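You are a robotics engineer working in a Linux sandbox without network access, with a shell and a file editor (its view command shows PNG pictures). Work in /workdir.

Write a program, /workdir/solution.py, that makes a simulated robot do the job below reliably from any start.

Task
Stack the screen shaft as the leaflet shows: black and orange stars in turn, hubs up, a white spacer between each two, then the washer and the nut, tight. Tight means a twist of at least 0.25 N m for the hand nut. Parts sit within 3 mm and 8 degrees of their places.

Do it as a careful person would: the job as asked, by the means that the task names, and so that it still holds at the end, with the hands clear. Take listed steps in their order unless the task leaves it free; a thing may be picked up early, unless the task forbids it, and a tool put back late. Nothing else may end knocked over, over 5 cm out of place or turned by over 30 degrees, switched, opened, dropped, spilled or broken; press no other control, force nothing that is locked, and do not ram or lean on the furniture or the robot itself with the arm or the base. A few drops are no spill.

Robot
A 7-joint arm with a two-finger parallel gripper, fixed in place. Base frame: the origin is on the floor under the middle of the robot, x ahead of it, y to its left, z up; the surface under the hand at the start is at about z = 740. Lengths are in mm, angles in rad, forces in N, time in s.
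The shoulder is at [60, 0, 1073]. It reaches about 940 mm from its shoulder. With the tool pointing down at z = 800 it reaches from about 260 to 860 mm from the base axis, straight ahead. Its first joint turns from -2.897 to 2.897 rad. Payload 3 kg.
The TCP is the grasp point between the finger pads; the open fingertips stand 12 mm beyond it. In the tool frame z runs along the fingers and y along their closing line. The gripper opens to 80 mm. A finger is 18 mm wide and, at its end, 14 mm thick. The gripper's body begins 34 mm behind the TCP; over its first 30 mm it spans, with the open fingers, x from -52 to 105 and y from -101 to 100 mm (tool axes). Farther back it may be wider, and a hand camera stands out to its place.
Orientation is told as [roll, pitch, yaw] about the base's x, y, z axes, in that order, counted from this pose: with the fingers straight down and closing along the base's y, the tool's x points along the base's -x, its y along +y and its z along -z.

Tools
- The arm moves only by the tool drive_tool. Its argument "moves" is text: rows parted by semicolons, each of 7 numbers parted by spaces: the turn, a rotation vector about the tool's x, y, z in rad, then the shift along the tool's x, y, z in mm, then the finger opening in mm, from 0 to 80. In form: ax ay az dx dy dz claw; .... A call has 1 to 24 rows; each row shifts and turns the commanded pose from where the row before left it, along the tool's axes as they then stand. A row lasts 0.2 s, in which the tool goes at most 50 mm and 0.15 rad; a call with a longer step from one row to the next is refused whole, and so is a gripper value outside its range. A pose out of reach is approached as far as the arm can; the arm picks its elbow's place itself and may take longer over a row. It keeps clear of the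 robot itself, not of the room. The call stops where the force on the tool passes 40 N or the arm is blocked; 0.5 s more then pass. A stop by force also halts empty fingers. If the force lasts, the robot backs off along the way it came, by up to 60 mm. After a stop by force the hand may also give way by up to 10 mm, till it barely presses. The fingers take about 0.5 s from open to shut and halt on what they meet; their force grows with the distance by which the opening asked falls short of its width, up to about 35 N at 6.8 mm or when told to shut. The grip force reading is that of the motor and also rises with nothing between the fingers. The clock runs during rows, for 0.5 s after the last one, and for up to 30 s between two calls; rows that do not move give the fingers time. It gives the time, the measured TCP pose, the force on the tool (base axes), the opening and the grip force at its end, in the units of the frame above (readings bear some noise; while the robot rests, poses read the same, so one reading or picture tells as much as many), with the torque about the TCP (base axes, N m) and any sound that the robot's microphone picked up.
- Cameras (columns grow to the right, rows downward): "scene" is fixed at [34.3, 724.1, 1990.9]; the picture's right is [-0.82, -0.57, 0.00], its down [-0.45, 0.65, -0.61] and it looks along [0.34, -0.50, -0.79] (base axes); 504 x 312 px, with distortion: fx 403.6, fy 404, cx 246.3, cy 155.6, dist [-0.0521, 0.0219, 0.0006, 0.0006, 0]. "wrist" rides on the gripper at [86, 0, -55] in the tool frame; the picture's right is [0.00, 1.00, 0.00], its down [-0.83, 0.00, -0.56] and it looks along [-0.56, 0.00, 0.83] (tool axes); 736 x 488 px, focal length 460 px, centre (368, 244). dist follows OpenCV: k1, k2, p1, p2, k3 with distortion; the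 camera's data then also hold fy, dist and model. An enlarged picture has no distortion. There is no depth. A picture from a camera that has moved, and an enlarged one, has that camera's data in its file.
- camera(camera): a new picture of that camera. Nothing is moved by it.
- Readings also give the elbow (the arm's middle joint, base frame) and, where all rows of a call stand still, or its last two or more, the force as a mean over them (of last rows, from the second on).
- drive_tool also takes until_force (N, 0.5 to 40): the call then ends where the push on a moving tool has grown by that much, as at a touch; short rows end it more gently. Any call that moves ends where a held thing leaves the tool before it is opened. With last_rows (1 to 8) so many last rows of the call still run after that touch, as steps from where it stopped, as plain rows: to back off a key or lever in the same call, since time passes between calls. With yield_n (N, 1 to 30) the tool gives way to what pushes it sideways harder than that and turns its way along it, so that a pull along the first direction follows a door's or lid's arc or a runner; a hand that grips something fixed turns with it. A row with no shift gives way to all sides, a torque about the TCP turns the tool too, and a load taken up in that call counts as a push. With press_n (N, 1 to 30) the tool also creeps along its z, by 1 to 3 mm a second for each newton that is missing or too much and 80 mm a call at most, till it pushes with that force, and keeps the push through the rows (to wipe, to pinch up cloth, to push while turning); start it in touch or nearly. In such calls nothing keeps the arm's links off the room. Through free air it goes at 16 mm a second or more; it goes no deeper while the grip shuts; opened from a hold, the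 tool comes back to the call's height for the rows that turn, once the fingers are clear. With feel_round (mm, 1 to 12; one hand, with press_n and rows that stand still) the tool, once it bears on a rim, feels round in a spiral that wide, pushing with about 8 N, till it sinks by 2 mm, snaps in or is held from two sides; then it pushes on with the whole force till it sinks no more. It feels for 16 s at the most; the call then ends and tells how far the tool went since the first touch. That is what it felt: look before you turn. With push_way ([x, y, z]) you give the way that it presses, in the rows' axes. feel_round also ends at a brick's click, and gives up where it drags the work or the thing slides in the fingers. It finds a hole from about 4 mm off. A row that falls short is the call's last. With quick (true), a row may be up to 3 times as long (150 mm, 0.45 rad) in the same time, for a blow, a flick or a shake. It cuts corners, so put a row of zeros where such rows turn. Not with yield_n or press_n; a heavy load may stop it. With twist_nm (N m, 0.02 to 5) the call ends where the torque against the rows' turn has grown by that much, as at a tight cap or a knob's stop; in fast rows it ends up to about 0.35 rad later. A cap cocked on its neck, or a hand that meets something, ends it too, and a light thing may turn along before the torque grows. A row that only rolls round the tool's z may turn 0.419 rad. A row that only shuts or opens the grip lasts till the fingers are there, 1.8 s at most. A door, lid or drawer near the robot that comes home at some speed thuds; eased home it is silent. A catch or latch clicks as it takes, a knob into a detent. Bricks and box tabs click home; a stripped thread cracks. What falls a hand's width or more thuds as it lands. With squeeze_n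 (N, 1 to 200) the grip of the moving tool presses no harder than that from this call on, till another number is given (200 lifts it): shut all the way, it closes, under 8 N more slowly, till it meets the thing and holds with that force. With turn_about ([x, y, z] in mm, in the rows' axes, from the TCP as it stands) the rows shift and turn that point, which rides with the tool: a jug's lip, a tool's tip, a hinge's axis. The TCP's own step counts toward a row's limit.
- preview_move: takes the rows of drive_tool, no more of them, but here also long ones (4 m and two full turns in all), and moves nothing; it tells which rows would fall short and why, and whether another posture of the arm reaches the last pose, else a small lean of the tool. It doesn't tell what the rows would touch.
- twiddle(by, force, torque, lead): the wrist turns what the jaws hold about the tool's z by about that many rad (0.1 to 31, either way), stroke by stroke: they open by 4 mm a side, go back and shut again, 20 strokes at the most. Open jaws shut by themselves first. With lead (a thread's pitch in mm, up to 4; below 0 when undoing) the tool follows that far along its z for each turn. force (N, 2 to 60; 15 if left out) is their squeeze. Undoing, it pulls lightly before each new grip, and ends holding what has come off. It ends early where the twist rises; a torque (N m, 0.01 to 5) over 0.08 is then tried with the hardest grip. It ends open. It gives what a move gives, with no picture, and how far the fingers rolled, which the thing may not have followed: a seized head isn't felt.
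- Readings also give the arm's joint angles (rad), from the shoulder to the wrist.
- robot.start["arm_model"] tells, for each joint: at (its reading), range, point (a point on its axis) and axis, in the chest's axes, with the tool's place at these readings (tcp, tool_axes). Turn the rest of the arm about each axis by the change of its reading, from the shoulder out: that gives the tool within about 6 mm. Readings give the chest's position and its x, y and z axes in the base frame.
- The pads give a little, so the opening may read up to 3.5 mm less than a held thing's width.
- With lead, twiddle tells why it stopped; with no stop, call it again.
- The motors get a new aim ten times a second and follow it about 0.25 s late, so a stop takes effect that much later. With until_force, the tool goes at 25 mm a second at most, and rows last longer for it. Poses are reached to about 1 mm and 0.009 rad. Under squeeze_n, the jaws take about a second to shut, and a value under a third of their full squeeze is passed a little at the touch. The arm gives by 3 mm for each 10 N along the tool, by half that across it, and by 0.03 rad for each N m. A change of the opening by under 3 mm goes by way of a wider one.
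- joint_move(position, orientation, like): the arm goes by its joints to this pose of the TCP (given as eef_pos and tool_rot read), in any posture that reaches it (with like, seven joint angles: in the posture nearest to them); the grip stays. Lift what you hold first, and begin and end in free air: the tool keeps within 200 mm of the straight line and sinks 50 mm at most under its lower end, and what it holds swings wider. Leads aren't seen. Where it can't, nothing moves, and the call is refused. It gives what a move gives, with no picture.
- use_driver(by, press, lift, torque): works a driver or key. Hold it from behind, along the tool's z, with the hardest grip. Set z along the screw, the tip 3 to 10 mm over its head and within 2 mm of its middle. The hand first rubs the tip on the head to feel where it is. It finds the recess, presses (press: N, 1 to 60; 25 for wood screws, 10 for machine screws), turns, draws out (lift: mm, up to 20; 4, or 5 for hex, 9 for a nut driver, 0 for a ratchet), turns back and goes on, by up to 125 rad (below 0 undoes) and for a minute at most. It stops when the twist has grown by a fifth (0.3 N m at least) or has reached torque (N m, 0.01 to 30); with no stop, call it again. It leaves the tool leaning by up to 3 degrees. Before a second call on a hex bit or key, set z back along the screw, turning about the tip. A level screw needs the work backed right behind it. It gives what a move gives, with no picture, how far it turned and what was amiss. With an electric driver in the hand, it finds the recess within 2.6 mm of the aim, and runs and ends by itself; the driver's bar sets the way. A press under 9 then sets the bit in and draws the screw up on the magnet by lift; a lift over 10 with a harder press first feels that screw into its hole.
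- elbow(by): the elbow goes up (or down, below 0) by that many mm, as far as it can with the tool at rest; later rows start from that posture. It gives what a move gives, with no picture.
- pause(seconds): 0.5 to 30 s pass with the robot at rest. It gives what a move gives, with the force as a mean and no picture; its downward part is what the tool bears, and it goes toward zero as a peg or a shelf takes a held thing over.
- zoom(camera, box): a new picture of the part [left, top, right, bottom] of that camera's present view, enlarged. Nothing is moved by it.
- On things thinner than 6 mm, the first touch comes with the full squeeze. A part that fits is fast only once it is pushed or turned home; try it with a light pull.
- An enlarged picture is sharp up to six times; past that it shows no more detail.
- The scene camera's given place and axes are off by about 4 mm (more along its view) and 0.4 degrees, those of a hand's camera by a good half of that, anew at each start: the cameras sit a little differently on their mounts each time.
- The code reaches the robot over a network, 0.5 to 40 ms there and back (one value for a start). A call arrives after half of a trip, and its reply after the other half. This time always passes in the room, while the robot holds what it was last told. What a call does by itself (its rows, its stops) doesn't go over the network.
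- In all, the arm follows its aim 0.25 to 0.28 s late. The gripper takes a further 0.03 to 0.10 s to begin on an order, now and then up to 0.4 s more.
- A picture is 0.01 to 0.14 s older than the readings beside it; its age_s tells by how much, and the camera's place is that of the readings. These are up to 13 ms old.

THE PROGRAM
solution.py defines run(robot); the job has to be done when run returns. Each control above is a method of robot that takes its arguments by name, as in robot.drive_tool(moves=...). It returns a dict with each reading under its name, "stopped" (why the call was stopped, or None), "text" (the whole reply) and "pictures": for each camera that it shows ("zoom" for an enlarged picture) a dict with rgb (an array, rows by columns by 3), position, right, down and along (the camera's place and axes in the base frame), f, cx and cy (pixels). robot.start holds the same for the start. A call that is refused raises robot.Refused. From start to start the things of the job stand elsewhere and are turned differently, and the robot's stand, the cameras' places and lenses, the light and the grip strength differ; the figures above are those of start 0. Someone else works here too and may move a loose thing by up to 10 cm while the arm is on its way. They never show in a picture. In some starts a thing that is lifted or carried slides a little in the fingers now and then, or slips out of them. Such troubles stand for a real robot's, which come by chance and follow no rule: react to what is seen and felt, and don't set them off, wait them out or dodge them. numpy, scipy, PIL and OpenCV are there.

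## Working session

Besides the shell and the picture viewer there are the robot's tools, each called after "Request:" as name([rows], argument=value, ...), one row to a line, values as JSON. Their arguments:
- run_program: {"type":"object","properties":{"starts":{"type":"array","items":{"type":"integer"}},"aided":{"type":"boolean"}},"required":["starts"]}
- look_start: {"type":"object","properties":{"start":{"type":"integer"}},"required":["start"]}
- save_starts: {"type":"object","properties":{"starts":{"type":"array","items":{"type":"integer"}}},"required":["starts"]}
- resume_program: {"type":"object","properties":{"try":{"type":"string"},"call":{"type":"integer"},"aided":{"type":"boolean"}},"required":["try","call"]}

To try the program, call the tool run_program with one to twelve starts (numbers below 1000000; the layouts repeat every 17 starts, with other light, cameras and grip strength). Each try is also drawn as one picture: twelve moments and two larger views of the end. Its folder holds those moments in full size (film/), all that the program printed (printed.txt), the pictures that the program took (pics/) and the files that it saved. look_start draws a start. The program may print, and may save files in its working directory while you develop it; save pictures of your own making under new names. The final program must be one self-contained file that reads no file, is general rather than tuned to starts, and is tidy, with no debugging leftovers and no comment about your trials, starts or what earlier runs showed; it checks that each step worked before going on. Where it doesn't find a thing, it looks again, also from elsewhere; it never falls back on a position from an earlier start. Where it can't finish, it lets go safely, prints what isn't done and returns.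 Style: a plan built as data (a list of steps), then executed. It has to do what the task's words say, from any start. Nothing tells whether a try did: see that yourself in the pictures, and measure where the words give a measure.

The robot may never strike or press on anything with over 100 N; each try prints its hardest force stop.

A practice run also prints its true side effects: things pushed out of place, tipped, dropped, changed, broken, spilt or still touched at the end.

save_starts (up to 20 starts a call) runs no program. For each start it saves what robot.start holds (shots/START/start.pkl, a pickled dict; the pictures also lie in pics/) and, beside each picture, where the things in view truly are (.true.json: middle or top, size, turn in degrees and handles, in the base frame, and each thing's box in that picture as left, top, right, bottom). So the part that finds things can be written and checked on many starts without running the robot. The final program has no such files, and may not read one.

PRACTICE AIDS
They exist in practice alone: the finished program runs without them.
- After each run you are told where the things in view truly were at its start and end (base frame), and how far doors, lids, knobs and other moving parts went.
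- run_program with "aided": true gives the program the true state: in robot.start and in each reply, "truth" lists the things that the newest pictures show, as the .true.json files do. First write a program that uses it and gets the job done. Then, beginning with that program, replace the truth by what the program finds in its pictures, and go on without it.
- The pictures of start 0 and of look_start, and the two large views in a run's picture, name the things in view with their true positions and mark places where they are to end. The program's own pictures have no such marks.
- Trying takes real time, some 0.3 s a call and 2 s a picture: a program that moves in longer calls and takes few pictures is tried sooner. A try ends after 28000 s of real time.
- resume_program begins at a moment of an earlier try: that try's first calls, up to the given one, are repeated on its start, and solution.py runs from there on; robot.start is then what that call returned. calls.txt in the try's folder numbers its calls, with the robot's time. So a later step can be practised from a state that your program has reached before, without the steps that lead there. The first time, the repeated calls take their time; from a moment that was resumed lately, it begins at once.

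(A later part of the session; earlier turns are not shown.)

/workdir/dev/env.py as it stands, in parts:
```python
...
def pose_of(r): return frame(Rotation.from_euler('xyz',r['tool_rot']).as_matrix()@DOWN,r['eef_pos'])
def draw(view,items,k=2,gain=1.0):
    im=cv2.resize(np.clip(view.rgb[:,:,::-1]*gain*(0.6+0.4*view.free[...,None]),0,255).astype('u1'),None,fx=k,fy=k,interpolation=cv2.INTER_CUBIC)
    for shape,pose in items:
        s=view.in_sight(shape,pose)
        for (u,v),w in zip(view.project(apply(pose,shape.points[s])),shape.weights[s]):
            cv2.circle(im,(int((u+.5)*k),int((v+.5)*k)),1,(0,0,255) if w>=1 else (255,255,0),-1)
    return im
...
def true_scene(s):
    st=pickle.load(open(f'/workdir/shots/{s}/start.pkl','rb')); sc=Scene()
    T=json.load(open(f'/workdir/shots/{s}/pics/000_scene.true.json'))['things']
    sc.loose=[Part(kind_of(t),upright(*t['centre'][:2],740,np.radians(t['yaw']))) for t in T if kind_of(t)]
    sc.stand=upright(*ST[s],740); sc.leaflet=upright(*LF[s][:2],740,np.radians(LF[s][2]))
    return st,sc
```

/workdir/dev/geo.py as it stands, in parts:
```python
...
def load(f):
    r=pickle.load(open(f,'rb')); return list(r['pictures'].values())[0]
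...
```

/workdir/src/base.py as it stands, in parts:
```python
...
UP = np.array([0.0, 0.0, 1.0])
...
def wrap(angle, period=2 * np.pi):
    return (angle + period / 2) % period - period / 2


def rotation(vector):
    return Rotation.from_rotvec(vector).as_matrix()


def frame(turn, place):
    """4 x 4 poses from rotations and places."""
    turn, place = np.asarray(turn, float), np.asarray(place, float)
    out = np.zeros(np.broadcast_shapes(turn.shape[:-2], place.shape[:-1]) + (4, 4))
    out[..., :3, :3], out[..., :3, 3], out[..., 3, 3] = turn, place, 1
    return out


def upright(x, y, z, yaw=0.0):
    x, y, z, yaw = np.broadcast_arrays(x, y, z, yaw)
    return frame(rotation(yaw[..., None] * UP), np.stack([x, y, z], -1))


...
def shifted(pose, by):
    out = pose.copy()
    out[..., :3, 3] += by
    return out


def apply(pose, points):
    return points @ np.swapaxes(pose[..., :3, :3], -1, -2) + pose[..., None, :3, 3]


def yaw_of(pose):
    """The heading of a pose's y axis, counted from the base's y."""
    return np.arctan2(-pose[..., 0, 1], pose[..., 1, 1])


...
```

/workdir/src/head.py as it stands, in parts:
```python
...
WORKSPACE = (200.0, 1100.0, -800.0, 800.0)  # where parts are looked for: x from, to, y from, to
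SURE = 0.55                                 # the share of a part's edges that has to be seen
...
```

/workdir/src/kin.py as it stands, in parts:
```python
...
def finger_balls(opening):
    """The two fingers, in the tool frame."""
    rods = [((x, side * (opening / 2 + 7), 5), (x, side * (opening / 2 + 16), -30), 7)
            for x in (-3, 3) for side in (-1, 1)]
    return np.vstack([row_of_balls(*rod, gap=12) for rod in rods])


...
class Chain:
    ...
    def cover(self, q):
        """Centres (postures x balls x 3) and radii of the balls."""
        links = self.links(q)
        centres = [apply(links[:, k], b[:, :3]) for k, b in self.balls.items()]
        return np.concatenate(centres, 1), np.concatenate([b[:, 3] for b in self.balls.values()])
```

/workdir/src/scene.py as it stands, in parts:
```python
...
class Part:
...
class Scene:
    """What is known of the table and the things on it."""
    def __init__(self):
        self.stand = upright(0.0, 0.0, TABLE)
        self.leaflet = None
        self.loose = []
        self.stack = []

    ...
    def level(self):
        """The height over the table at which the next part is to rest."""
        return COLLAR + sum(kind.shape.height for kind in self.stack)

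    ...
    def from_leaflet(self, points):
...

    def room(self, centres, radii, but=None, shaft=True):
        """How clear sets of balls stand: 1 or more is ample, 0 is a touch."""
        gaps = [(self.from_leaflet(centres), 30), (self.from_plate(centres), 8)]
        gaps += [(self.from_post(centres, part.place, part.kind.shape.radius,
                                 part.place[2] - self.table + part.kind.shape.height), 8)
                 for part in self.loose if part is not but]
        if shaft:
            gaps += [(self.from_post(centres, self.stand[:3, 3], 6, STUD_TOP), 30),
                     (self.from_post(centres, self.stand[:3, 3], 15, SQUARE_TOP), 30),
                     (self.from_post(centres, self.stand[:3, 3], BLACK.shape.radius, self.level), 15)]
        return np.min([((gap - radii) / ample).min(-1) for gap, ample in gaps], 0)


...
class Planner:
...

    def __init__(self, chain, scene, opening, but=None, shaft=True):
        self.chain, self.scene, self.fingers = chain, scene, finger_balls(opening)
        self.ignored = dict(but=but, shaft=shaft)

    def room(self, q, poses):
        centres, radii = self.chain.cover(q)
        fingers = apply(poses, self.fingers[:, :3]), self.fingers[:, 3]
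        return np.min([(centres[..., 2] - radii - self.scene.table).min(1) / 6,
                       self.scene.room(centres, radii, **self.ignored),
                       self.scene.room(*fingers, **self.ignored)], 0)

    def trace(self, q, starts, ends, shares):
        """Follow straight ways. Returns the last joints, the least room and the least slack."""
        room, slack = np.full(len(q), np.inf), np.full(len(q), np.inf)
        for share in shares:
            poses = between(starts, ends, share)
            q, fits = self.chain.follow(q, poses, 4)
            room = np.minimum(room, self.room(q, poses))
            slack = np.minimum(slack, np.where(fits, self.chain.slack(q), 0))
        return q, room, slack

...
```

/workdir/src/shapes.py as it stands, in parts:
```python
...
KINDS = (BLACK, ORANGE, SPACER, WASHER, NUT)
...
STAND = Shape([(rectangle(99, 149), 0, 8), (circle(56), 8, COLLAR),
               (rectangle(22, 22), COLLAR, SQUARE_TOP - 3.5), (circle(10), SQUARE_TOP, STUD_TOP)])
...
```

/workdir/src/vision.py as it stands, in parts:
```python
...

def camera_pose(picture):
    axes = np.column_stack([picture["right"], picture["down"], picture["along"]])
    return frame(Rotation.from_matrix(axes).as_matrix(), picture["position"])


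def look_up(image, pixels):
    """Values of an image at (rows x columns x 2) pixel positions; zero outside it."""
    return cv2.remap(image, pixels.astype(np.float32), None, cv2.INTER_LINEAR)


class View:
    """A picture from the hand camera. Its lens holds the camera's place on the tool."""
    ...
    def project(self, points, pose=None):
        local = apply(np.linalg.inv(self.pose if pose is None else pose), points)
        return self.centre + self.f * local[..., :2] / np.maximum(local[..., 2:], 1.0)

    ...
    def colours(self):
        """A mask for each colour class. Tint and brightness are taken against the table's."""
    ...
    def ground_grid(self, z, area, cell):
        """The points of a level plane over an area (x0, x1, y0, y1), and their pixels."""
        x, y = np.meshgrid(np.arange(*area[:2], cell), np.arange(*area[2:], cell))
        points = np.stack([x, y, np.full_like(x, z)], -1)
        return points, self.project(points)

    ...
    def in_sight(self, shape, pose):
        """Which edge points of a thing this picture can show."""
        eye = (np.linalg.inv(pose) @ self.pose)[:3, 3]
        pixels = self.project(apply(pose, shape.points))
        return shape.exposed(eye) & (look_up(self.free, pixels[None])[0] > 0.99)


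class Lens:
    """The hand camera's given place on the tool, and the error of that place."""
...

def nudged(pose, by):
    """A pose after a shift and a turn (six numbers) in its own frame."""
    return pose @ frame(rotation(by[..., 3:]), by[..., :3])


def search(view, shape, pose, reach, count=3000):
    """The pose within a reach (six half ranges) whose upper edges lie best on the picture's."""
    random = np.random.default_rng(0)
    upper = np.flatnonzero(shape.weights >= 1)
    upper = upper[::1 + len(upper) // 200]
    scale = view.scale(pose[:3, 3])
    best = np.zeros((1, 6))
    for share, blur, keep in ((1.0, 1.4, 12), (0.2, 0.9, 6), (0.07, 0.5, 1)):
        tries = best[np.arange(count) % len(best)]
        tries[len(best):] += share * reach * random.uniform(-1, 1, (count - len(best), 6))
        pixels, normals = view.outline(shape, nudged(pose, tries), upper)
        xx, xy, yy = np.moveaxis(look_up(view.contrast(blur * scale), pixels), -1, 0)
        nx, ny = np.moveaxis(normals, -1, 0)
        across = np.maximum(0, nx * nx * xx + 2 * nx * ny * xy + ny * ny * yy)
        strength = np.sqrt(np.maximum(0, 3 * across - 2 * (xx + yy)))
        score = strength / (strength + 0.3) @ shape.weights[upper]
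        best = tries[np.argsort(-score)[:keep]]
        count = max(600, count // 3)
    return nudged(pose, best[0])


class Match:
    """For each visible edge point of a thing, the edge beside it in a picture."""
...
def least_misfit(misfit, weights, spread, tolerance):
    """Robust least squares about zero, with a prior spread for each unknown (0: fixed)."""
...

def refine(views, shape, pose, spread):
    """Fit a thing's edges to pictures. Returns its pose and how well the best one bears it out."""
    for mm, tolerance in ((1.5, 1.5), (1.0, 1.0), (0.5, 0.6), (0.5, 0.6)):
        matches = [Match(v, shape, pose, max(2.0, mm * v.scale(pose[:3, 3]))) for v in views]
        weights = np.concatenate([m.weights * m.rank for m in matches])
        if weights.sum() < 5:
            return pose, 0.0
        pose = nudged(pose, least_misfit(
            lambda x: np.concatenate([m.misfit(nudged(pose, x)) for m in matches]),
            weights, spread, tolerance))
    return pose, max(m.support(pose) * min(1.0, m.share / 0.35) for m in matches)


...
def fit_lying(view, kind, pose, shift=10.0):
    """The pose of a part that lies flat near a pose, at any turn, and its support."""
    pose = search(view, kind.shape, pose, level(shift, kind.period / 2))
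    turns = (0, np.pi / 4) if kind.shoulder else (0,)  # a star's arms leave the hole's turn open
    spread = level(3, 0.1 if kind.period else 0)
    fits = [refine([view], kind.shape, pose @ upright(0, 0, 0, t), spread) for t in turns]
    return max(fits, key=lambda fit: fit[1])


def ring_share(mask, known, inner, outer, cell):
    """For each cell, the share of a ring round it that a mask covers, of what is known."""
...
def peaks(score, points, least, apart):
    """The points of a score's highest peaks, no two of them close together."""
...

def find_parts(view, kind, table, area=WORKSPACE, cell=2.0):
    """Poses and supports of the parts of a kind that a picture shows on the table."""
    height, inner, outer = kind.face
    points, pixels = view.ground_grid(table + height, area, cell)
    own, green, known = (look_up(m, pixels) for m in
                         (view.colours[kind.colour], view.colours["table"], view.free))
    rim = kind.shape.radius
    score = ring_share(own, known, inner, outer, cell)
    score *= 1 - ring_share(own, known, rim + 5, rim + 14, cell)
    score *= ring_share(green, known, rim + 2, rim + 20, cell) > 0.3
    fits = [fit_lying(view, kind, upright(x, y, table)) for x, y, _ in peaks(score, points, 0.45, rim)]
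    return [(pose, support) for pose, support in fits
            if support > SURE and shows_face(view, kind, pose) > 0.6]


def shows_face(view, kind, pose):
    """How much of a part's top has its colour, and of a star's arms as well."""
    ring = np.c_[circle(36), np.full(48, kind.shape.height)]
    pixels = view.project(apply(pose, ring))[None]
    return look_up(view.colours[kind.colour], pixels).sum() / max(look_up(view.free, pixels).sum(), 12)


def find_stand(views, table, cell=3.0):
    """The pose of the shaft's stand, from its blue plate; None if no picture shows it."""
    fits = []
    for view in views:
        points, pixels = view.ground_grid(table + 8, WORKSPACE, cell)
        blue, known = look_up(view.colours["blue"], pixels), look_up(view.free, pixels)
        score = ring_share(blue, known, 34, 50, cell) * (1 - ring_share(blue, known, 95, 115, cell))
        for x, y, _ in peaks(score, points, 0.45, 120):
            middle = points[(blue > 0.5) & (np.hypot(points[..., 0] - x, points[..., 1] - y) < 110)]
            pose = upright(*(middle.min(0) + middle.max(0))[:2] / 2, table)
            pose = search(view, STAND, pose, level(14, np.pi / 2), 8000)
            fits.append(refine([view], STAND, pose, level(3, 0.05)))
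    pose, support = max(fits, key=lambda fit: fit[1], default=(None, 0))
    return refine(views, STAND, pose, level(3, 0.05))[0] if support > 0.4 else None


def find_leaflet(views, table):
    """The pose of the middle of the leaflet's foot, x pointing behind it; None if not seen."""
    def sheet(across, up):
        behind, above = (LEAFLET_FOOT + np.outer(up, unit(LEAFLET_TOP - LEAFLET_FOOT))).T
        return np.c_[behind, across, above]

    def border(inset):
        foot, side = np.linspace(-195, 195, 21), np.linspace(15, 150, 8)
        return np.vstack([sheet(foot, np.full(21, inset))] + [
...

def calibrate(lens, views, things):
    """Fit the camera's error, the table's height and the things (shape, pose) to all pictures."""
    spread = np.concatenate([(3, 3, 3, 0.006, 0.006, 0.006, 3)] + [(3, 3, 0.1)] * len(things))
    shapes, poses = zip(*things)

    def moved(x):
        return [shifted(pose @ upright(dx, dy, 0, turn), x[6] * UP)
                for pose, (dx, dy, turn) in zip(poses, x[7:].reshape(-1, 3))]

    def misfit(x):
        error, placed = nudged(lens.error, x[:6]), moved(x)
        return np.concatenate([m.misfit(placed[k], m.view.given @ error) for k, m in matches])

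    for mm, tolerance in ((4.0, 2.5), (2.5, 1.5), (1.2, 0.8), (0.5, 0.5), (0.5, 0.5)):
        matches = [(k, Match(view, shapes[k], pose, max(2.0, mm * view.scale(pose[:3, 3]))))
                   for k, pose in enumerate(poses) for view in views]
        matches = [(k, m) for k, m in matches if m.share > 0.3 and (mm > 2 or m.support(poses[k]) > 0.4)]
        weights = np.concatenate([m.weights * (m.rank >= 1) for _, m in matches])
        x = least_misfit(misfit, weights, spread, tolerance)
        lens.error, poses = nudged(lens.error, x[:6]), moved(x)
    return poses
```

View /workdir/dev/v1.png

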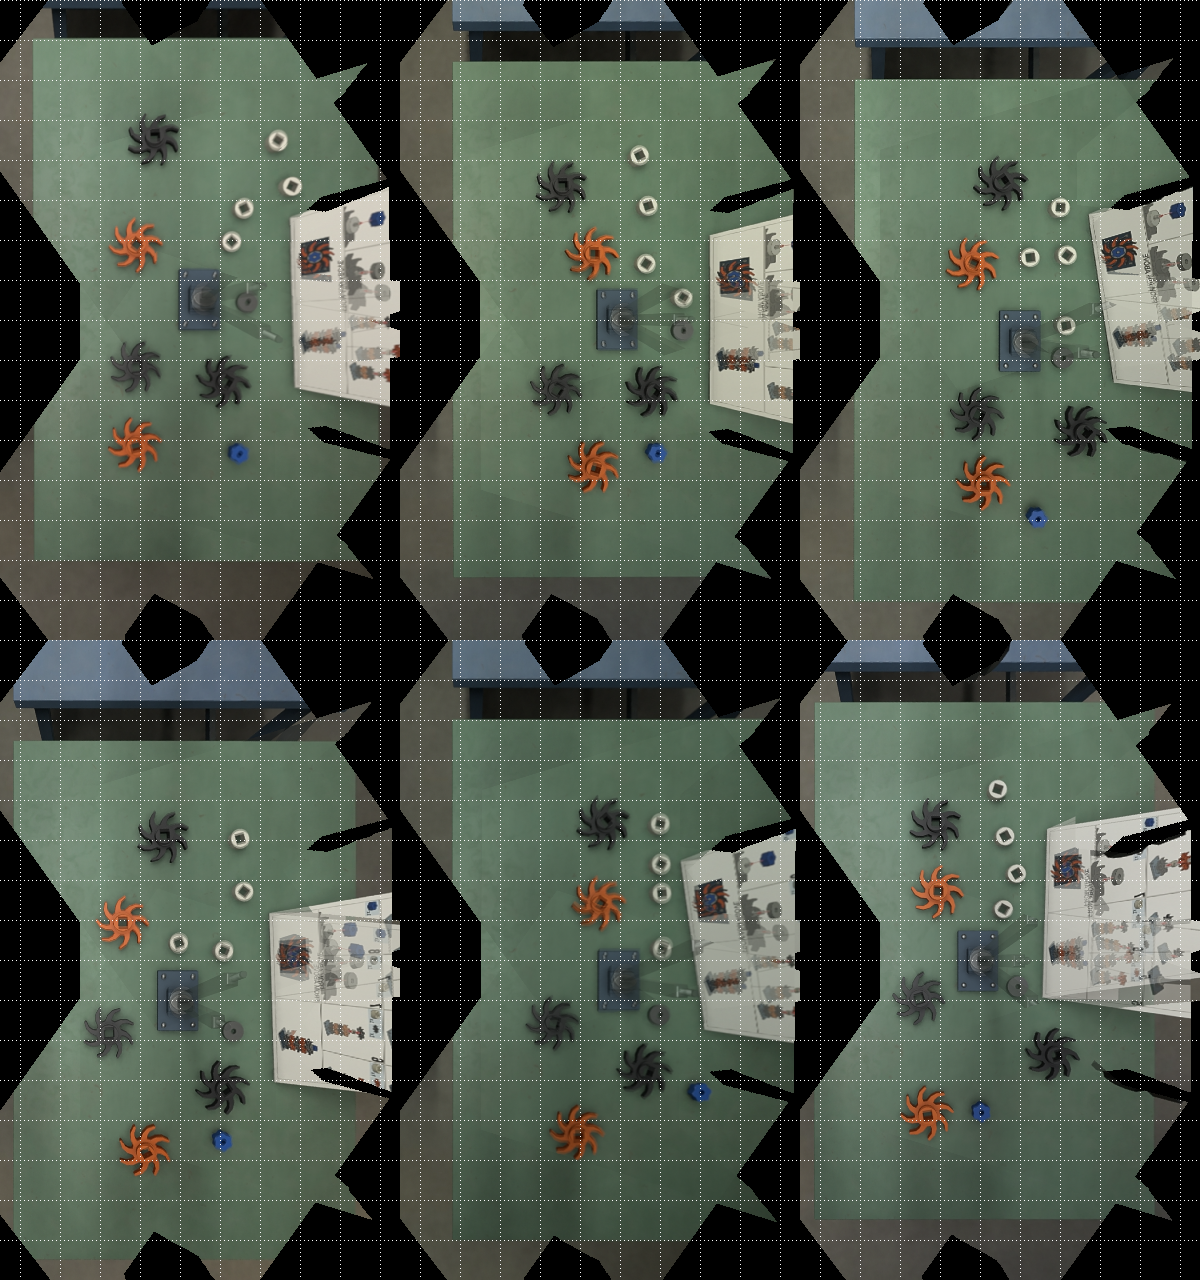

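```bash
cd /workdir; python - <<'E'
s=open('src/vision.py').read()
def rep(a,b,cnt=1):
    global s
    assert s.count(a)>=1,a
    s=s.replace(a,b)
rep(s[s.index('def nudged'):s.index('def search')],'''def nudged(pose, by, about=None):
    """A pose after a shift and a turn (six numbers) in its own frame, or in another one."""
    move = frame(rotation(by[..., 3:]), by[..., :3])
    return pose @ move if about is None else about @ move @ np.linalg.inv(about) @ pose


''')
rep('def search(view, shape, pose, reach, count=3000):','def search(view, shape, pose, reach, count=2000, about=None):')
rep('nudged(pose, tries), upper','nudged(pose, tries, about), upper')
rep('return nudged(pose, best[0])','return nudged(pose, best[0], about)')
rep('upper[::1 + len(upper) // 200]','upper[::1 + len(upper) // 150]')
rep('count = max(600, count // 3)','count = max(400, count // 3)')
rep('def refine(views, shape, pose, spread):','def refine(views, shape, pose, spread, about=None):')
rep('''m.misfit(nudged(pose, x)) for m in matches]),
            weights, spread, tolerance))''','''m.misfit(nudged(pose, x, about)) for m in matches]),
            weights, spread, tolerance), about)''')
rep(s[s.index('def find_parts'):s.index('def shows_face')],'''def spots_like(view, kind, table, area, cell=2.5):
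    """Places on the table where a picture shows the colour and size of a kind of part."""
    height, inner, outer = kind.face
    points, pixels = view.ground_grid(table + height, area, cell)
    own, green, known = (look_up(m, pixels) for m in
                         (view.colours[kind.colour], view.colours["table"], view.free))
    rim = kind.shape.radius
    score = ring_share(own, known, inner, outer, cell)
    score *= 1 - ring_share(own, known, rim + 5, rim + 14, cell)
    score *= ring_share(green, known, rim + 2, rim + 20, cell) > 0.3
    return [upright(x, y, table) for x, y, _ in peaks(score, points, 0.45, rim)]


''')
rep('''    """How much of a part's top has its colour, and of a star's arms as well."""''','''    """How much of a part's top has its colour."""''')
rep('''    return max(fits, key=lambda fit: fit[1])


def ring_share''','''    pose, support = max(fits, key=lambda fit: fit[1])
    return pose, support * (shows_face(view, kind, pose) > 0.6)


def fit_held(view, kind, grasp):
    """The pose in the tool frame of a part between the pads, near a former one, and its support."""
    tool, turn = view.tool, 0.2 if kind.period else 0
    near = refine([view], kind.shape, search(view, kind.shape, tool @ grasp,
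                  np.array([2, 1.5, 2, 0.01, 0.03, turn / 4]), 1000, tool), HELD_SPREAD, tool)
    if near[1] < 0.75:
        far = refine([view], kind.shape, search(view, kind.shape, tool @ grasp,
                     np.array([12, 1.5, 12, 0.02, 0.4, turn]), 20000, tool), HELD_SPREAD, tool)
        near = far if far[1] > near[1] + 0.05 else near
    return np.linalg.inv(tool) @ near[0], near[1]


def ring_share''')
rep('def camera_pose(picture):','HELD_SPREAD = np.array([2, 1, 2, 0.01, 0.03, 0.03])\n\n\ndef camera_pose(picture):')
rep(s[s.index('def find_stand'):s.index('def find_leaflet')],'''def find_stand(views, table, cell=3.0):
    """The pose of the shaft's stand, from its blue plate; None if no picture shows it."""
    for view in views:
        points, pixels = view.ground_grid(table + 8, WORKSPACE, cell)
        blue, known = look_up(view.colours["blue"], pixels), look_up(view.free, pixels)
        score = ring_share(blue, known, 34, 50, cell) * (1 - ring_share(blue, known, 95, 115, cell))
        for x, y, _ in peaks(score, points, 0.45, 120):
            middle = points[(blue > 0.5) & (np.hypot(points[..., 0] - x, points[..., 1] - y) < 110)]
            pose = upright(*(middle.min(0) + middle.max(0))[:2] / 2, table)
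            pose = search(view, STAND, pose, level(14, np.pi / 2), 8000)
            pose, support = refine([view], STAND, pose, level(3, 0.05))
            if support > 0.45:
                return pose
    return None


''')
rep(s[s.index('def calibrate'):],'''def calibrate(lens, views, things):
    """Fit the camera's error, the table's height and the things (shape, pose) to all pictures."""
    shapes, poses = zip(*things)
    spread = np.concatenate([(3, 3, 3, 0.006, 0.006, 0.006, 2)] + [(3, 3, 0.1)] * len(things)
                            + [(0.0015,) * 3] * len(views))
    matches = []
    for k, (shape, pose) in enumerate(things):
        for n, view in enumerate(views):
            if view.in_sight(shape, pose)[shape.weights >= 1].mean() > 0.4:
                seen = search(view, shape, pose, np.array([8, 8, 3 * (k == 0), 0, 0, 0.02]), 800)
                seen, support = refine([view], shape, seen, np.array([3, 3, 2, 0.005, 0.005, 0.02]))
                if support > 0.5:
                    matches.append((k, n, Match(view, shape, seen, 2.5)))
    weights = np.concatenate([m.weights * (m.rank >= 1) for _, _, m in matches])

    def unpack(x):
        moves, sways = np.split(x[7:].reshape(-1, 3), [len(things)])
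        error = nudged(lens.error, x[:6])
        return (error, shifted(poses @ upright(*moves.T[:2], 0, moves.T[2]), x[6] * UP),
                [view.given for view in views] @ error @ frame(rotation(sways), (0, 0, 0)))

    def misfit(x):
        _, placed, cameras = unpack(x)
        return np.concatenate([m.misfit(placed[k], cameras[n]) for k, n, m in matches])

    for tolerance in (2.0, 0.5):
        lens.error, poses, _ = unpack(least_misfit(misfit, weights, spread, tolerance))
    return poses
''')
open('src/vision.py','w').write(s)
s=open('src/scene.py').read()
rep('''    def room(self, centres, radii, but=None, shaft=True):''','''    def is_open(self, place):
        """Whether a place lies clear of the stand's pedestal and of the leaflet."""
        return (np.linalg.norm(place[:2] - self.stand[:2, 3]) > 45
                and self.from_leaflet(place[None])[0] > 8)

    def note(self, view, area=WORKSPACE, kinds=KINDS):
        """Add the lying parts that a picture shows, if they are not known yet."""
        for kind in kinds:
            for pose in spots_like(view, kind, self.table, area):
                place = pose[:3, 3]
                near = [part for part in self.loose if np.linalg.norm(part.place - place) < 30]
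                if self.is_open(place) and all(part.support < 0.75 for part in near):
                    pose, support = fit_lying(view, kind, pose)
                    if support > max([SURE] + [part.support for part in near]):
                        self.loose = [part for part in self.loose if part not in near]
                        self.loose.append(Part(kind, pose, support))

    def room(self, centres, radii, parts, shaft):''')
rep('''                 for part in self.loose if part is not but]''','''                 for part in parts]''')
rep(s[s.index('    def __init__(self, chain, scene, opening'):s.index('    def trace')],'''    def __init__(self, chain, scene, opening, but=None, shaft=True):
        self.chain, self.scene, self.fingers = chain, scene, finger_balls(opening)
        self.parts, self.shaft = [part for part in scene.loose if part is not but], shaft

    def room(self, q, poses):
        centres, radii = self.chain.cover(q)
        above = centres[..., 2] - radii - self.scene.table
        high, low = (above.min(0) < limit for limit in (330, 45))
        centres, radii = (np.concatenate([apply(poses, self.fingers[:, :3]), centres[:, low], centres[:, high & ~low]], 1),
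                          np.concatenate([self.fingers[:, 3], radii[low], radii[high & ~low]]))
        count = len(self.fingers) + low.sum()
        return np.min([above.min(1) / 6, self.scene.room(centres, radii, (), self.shaft),
                       self.scene.room(centres[:, :count], radii[:count], self.parts, False)], 0)

''')
open('src/scene.py','w').write(s)
E
cat > dev/t_survey.py <<'E'
exec(open('/workdir/dev/env.py').read())
for s in map(int,sys.argv[1:]):
    d=pickle.load(open(f'runs/00{7 if s<9 else 9}_start{s}/survey.pkl','rb')); st=d['start']
    lens=Lens()
    for l in d['log']: lens.note(pose_of(l['last']),l['pic'])
    views=[View(l['pic'],lens,80) for l in d['log']]; wide=[views[1],views[0],views[2]]
    sc=Scene(); _,tr=true_scene(s)
    t0=time.time(); sc.stand=find_stand(wide,740); t1=time.time(); sc.leaflet=find_leaflet(wide,740); t2=time.time()
    for v in wide: sc.note(v)
    t3=time.time()
    poses=calibrate(lens,views,[(STAND,sc.stand)]+[(p.kind.shape,p.pose) for p in sc.loose]); t4=time.time()
    print(s,'stand',poses[0][:3,3]-tr.stand[:3,3],round(np.degrees(yaw_of(poses[0])),2),'n',len(sc.loose),'t',np.diff([t0,t1,t2,t3,t4]).round(1),'lens',lens.error[:3,3],Rotation.from_matrix(lens.error[:3,:3]).as_rotvec(degrees=True))
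    out=[]
    for q,p in zip(sc.loose,poses[1:]):
        k=q.kind; t=min((t for t in tr.loose if t.kind is k),key=lambda t:np.linalg.norm(p[:3,3]-t.place))
        out.append('%s %.2f (%.1f %.1f %.0f)'%(k.name[:2],q.support,*(p[:2,3]-t.place[:2]),np.degrees(wrap(yaw_of(p)-yaw_of(t.pose),k.period)) if k.period else 0))
    print('    ',' '.join(out))
E
export OMP_NUM_THREADS=1 OPENBLAS_NUM_THREADS=1; python dev/t_survey.py 9 10 11 12 0 1 > /tmp/a.txt 2>&1 & python dev/t_survey.py 13 14 15 16 5 7 > /tmp/b.txt 2>&1; wait; cat /tmp/a.txt /tmp/b.txt
```

```text
9 stand [-0.29  0.08  2.18] 0.31 n 11 t [ 1.4  1.3 16.6  7.7] lens [ 0.4  -0.13  2.02] [0.28 0.12 0.11]
     bl 0.85 (0.4 1.7 0) bl 0.82 (-0.2 0.3 -0) or 0.91 (0.8 1.1 0) or 0.92 (1.2 -0.1 -1) sp 0.98 (-0.8 1.3 -0) sp 0.98 (-1.3 2.0 -0) sp 0.98 (-2.3 2.0 -0) nu 0.93 (-0.5 -1.1 0) sp 0.98 (-2.3 2.3 -0) wa 0.79 (-0.9 0.1 0) bl 0.75 (-0.0 0.2 -1)
10 stand [-0.33 -0.42  6.3 ] 0.13 n 11 t [ 1.2  1.5 14.4  8.5] lens [-0.85  4.12 -6.14] [-0.    0.19 -0.15]
     bl 0.88 (0.9 0.9 -0) bl 0.87 (-0.0 -1.1 -0) bl 0.87 (-0.9 -0.8 1) or 0.93 (0.7 -0.4 0) or 0.95 (-0.2 -1.6 0) sp 0.99 (-0.3 1.4 0) sp 0.99 (-0.9 0.3 -0) sp 0.99 (-0.6 1.2 0) sp 0.99 (-1.0 0.0 -0) wa 0.78 (-1.2 -0.9 0) nu 0.95 (-1.3 -1.9 -0)
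11 stand [-0.17  0.28  3.05] 0.12 n 12 t [ 1.2  1.5 15.2  8.9] lens [-2.23  0.48 -1.56] [0.39 0.11 0.04]
     bl 0.90 (0.3 0.8 0) bl 0.88 (0.3 -0.5 0) or 0.95 (0.8 0.2 -0) or 0.95 (-0.1 -1.0 -0) sp 0.99 (0.0 0.8 1) sp 0.99 (-0.8 0.7 -0) sp 0.99 (-0.4 0.8 0) sp 0.99 (-0.7 0.2 -0) wa 0.55 (58.2 141.6 0) nu 0.95 (-1.0 -1.8 1) bl 0.89 (-1.0 -0.6 1) wa 0.85 (-0.7 -0.1 0)
12 stand [ 0.4  -0.34  1.41] 0.47 n 11 t [ 1.6  1.2 15.8  7.9] lens [ 0.37  1.19 -1.45] [ 0.1  -0.01  0.06]
     bl 0.85 (0.6 -0.2 -0) bl 0.89 (-0.1 -0.1 0) bl 0.88 (0.3 0.9 0) or 0.95 (1.1 -0.2 0) sp 0.99 (0.8 0.2 -0) sp 0.99 (-0.3 1.2 1) sp 0.99 (-0.1 0.2 -0) sp 0.99 (-0.4 0.6 0) wa 0.83 (0.6 -0.1 0) nu 0.96 (0.1 -1.1 0) or 0.94 (1.1 -0.3 0)
0 stand [ 143.45 -688.81    3.05] 90.08 n 11 t [ 1.6  1.2 14.5  8.4] lens [-0.35  1.4  -3.32] [ 0.26  0.07 -0.01]
     bl 0.78 (0.3 0.2 0) bl 0.90 (0.2 -0.1 0) bl 0.94 (1.1 1.0 0) or 0.94 (0.8 0.7 1) or 0.95 (0.9 -0.5 0) sp 0.99 (0.2 1.0 0) sp 0.99 (0.8 1.0 0) sp 0.99 (0.3 2.0 -0) sp 0.99 (0.0 1.2 0) nu 0.96 (-1.0 -1.0 0) wa 0.81 (0.5 0.7 0)
1 stand [-0.32 -0.04 -1.54] 0.18 n 13 t [ 2.   1.1 14.8 10.8] lens [ 0.32 -0.24  0.83] [ 0.41 -0.08  0.06]
     bl 0.91 (-0.2 -0.7 0) bl 0.91 (-0.2 0.4 0) bl 0.90 (0.2 0.4 -1) or 0.96 (-0.2 -0.5 -0) or 0.96 (0.1 0.9 -0) sp 0.99 (-0.3 -0.4 -1) sp 0.99 (0.3 -0.4 0) sp 0.99 (-0.5 0.2 0) sp 0.99 (-0.0 -0.5 0) wa 0.86 (0.2 -0.2 0) wa 0.57 (-225.5 -448.0 0) nu 0.96 (0.6 0.0 -0) wa 0.57 (-17.1 219.3 0)
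13 stand [-0.2   0.18  3.92] 0.12 n 11 t [ 1.7  1.  16.3  7.9] lens [-0.49  2.08 -3.71] [-0.02 -0.05 -0.37]
     bl 0.88 (0.7 0.7 0) bl 0.82 (0.1 0.4 0) bl 0.85 (-0.7 -0.5 0) or 0.93 (1.1 0.4 0) or 0.95 (0.3 -0.4 -0) sp 0.99 (-0.4 0.7 0) sp 0.99 (0.0 1.3 1) sp 0.99 (-1.0 1.0 -0) nu 0.95 (-1.2 -1.1 0) sp 0.99 (-1.2 1.6 1) wa 0.75 (-0.5 -0.1 0)
14 stand [-0.9  -0.65  5.13] -0.19 n 11 t [ 1.2  1.4 14.5  8.3] lens [-1.08  4.42 -2.08] [ 0.03 -0.05  0.35]
     bl 0.88 (-1.3 0.4 0) bl 0.82 (-0.1 -0.3 0) bl 0.88 (-0.8 -0.3 0) or 0.95 (-0.3 -0.4 0) or 0.94 (-0.4 -1.0 -0) sp 0.99 (-1.0 0.7 -0) sp 0.99 (-1.4 0.2 -0) sp 0.99 (-1.4 -0.1 -1) sp 0.99 (-1.6 0.3 -0) wa 0.79 (-0.9 -0.8 0) nu 0.94 (-1.0 -0.7 0)
15 stand [-0.97 -1.17  6.83] 0.09 n 11 t [ 1.1  1.4 14.4  8.4] lens [ 0.48  2.23 -0.34] [ 0.14 -0.01  0.19]
     bl 0.84 (-1.5 0.5 0) bl 0.78 (-0.7 -0.5 -0) bl 0.83 (-1.3 -1.7 -0) or 0.90 (-1.2 -0.1 -0) or 0.93 (0.4 -2.2 -0) sp 0.98 (-1.9 0.7 -0) sp 0.98 (-1.7 -0.6 -0) sp 0.98 (-2.6 0.9 0) sp 0.98 (-2.0 0.9 0) wa 0.81 (-1.2 -0.8 0) nu 0.94 (-2.8 -3.5 -0)
16 stand [-0.59 -0.33  5.63] 0.3 n 12 t [ 1.5  1.3 15.9  8.4] lens [-2.05  1.24 -8.01] [ 0.05  0.06 -0.04]
     bl 0.89 (0.0 1.7 0) bl 0.84 (0.8 -0.1 0) bl 0.89 (-2.0 -1.0 -0) or 0.93 (0.3 1.2 0) or 0.94 (-0.0 -1.9 -0) sp 0.99 (-1.0 2.5 -0) sp 0.99 (-1.2 1.6 0) sp 0.99 (-0.9 1.9 -0) sp 0.99 (-0.8 1.1 1) wa 0.77 (-1.5 -0.7 0) nu 0.95 (-0.9 -2.4 0) wa 0.56 (104.8 203.5 0)
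5 stand [ 0.19 -0.37  5.05] -0.11 n 11 t [ 3.   1.3 15.7  9.1] lens [-0.39  1.14 -4.71] [ 0.38  0.   -0.06]
     bl 0.81 (1.2 0.2 0) bl 0.78 (0.9 -0.2 -1) bl 0.82 (-0.5 -0.4 0) or 0.92 (1.1 -0.1 0) or 0.92 (-0.3 -1.1 -0) sp 0.98 (-0.4 0.3 -0) sp 0.98 (0.3 -0.2 -0) sp 0.98 (0.4 -0.4 0) sp 0.98 (0.4 0.7 -0) nu 0.93 (-1.5 -1.7 0) wa 0.78 (0.3 0.2 0)
7 stand [-0.22 -0.54  5.88] -0.35 n 11 t [ 1.1  1.3 16.1  9.1] lens [ 2.15  2.49 -5.21] [ 0.21 -0.14 -0.01]
     bl 0.79 (0.4 -0.3 -1) bl 0.89 (0.2 -0.7 -0) bl 0.90 (0.5 0.7 0) or 0.94 (-0.0 -0.1 -0) or 0.94 (0.5 -0.4 0) sp 0.99 (-0.2 0.4 -1) sp 0.99 (-0.5 0.2 -0) sp 0.99 (-0.8 1.5 0) sp 0.99 (-1.0 0.3 -0) nu 0.95 (-0.4 -1.3 0) wa 0.75 (-0.3 0.0 0)
```

```bash
cd /workdir; cat > dev/t5.py <<'E'
exec(open('/workdir/dev/env.py').read())
ims=[]
for s in (10,15):
    d=pickle.load(open(f'runs/009_start{s}/survey.pkl','rb')); lens=Lens()
    for l in d['log']: lens.note(pose_of(l['last']),l['pic'])
    views=[View(l['pic'],lens,80) for l in d['log']]; _,tr=true_scene(s); row=[]
    for v in (views[0],views[3],views[5]):
        seen=search(v,STAND,tr.stand,np.array([8,8,3,0,0,0.02]),1500)
        seen,sup=refine([v],STAND,seen,np.array([3,3,3,0.005,0.005,0.02])); print(sup,seen[:3,3]-tr.stand[:3,3],Rotation.from_matrix(seen[:3,:3]).as_rotvec(degrees=True))
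        c=v.project(apply(seen,np.array([[0,0,150.]])))[0]; k=3
        im=draw(v,[(STAND,seen)],k,1.4); im=cv2.copyMakeBorder(im,600,600,600,600,0); u,w=(c*k+600).astype(int); row.append(im[w-400:w+300,u-320:u+320])
    ims.append(np.hstack(row))
cv2.imwrite('dev/v1.png',np.vstack(ims))
E
python dev/t5.py
```

```text
0.8559831380844116 [-3.32 -4.25  4.2 ] [0.47 0.21 0.11]
0.9184406399726868 [ 0.25 -3.4   2.71] [ 0.48 -0.25 -0.07]
0.8508749604225159 [ 0.23 -1.59 -1.24] [-0.24 -0.57 -0.09]
0.8263067603111267 [-2.71 -0.9   6.51] [-0.12 -0.14  0.12]
0.7230521440505981 [-0.37  0.31  3.5 ] [0.47 0.1  0.12]
0.7203081846237183 [-2.84 -1.31  7.61] [-0.03 -0.76  1.01]
```

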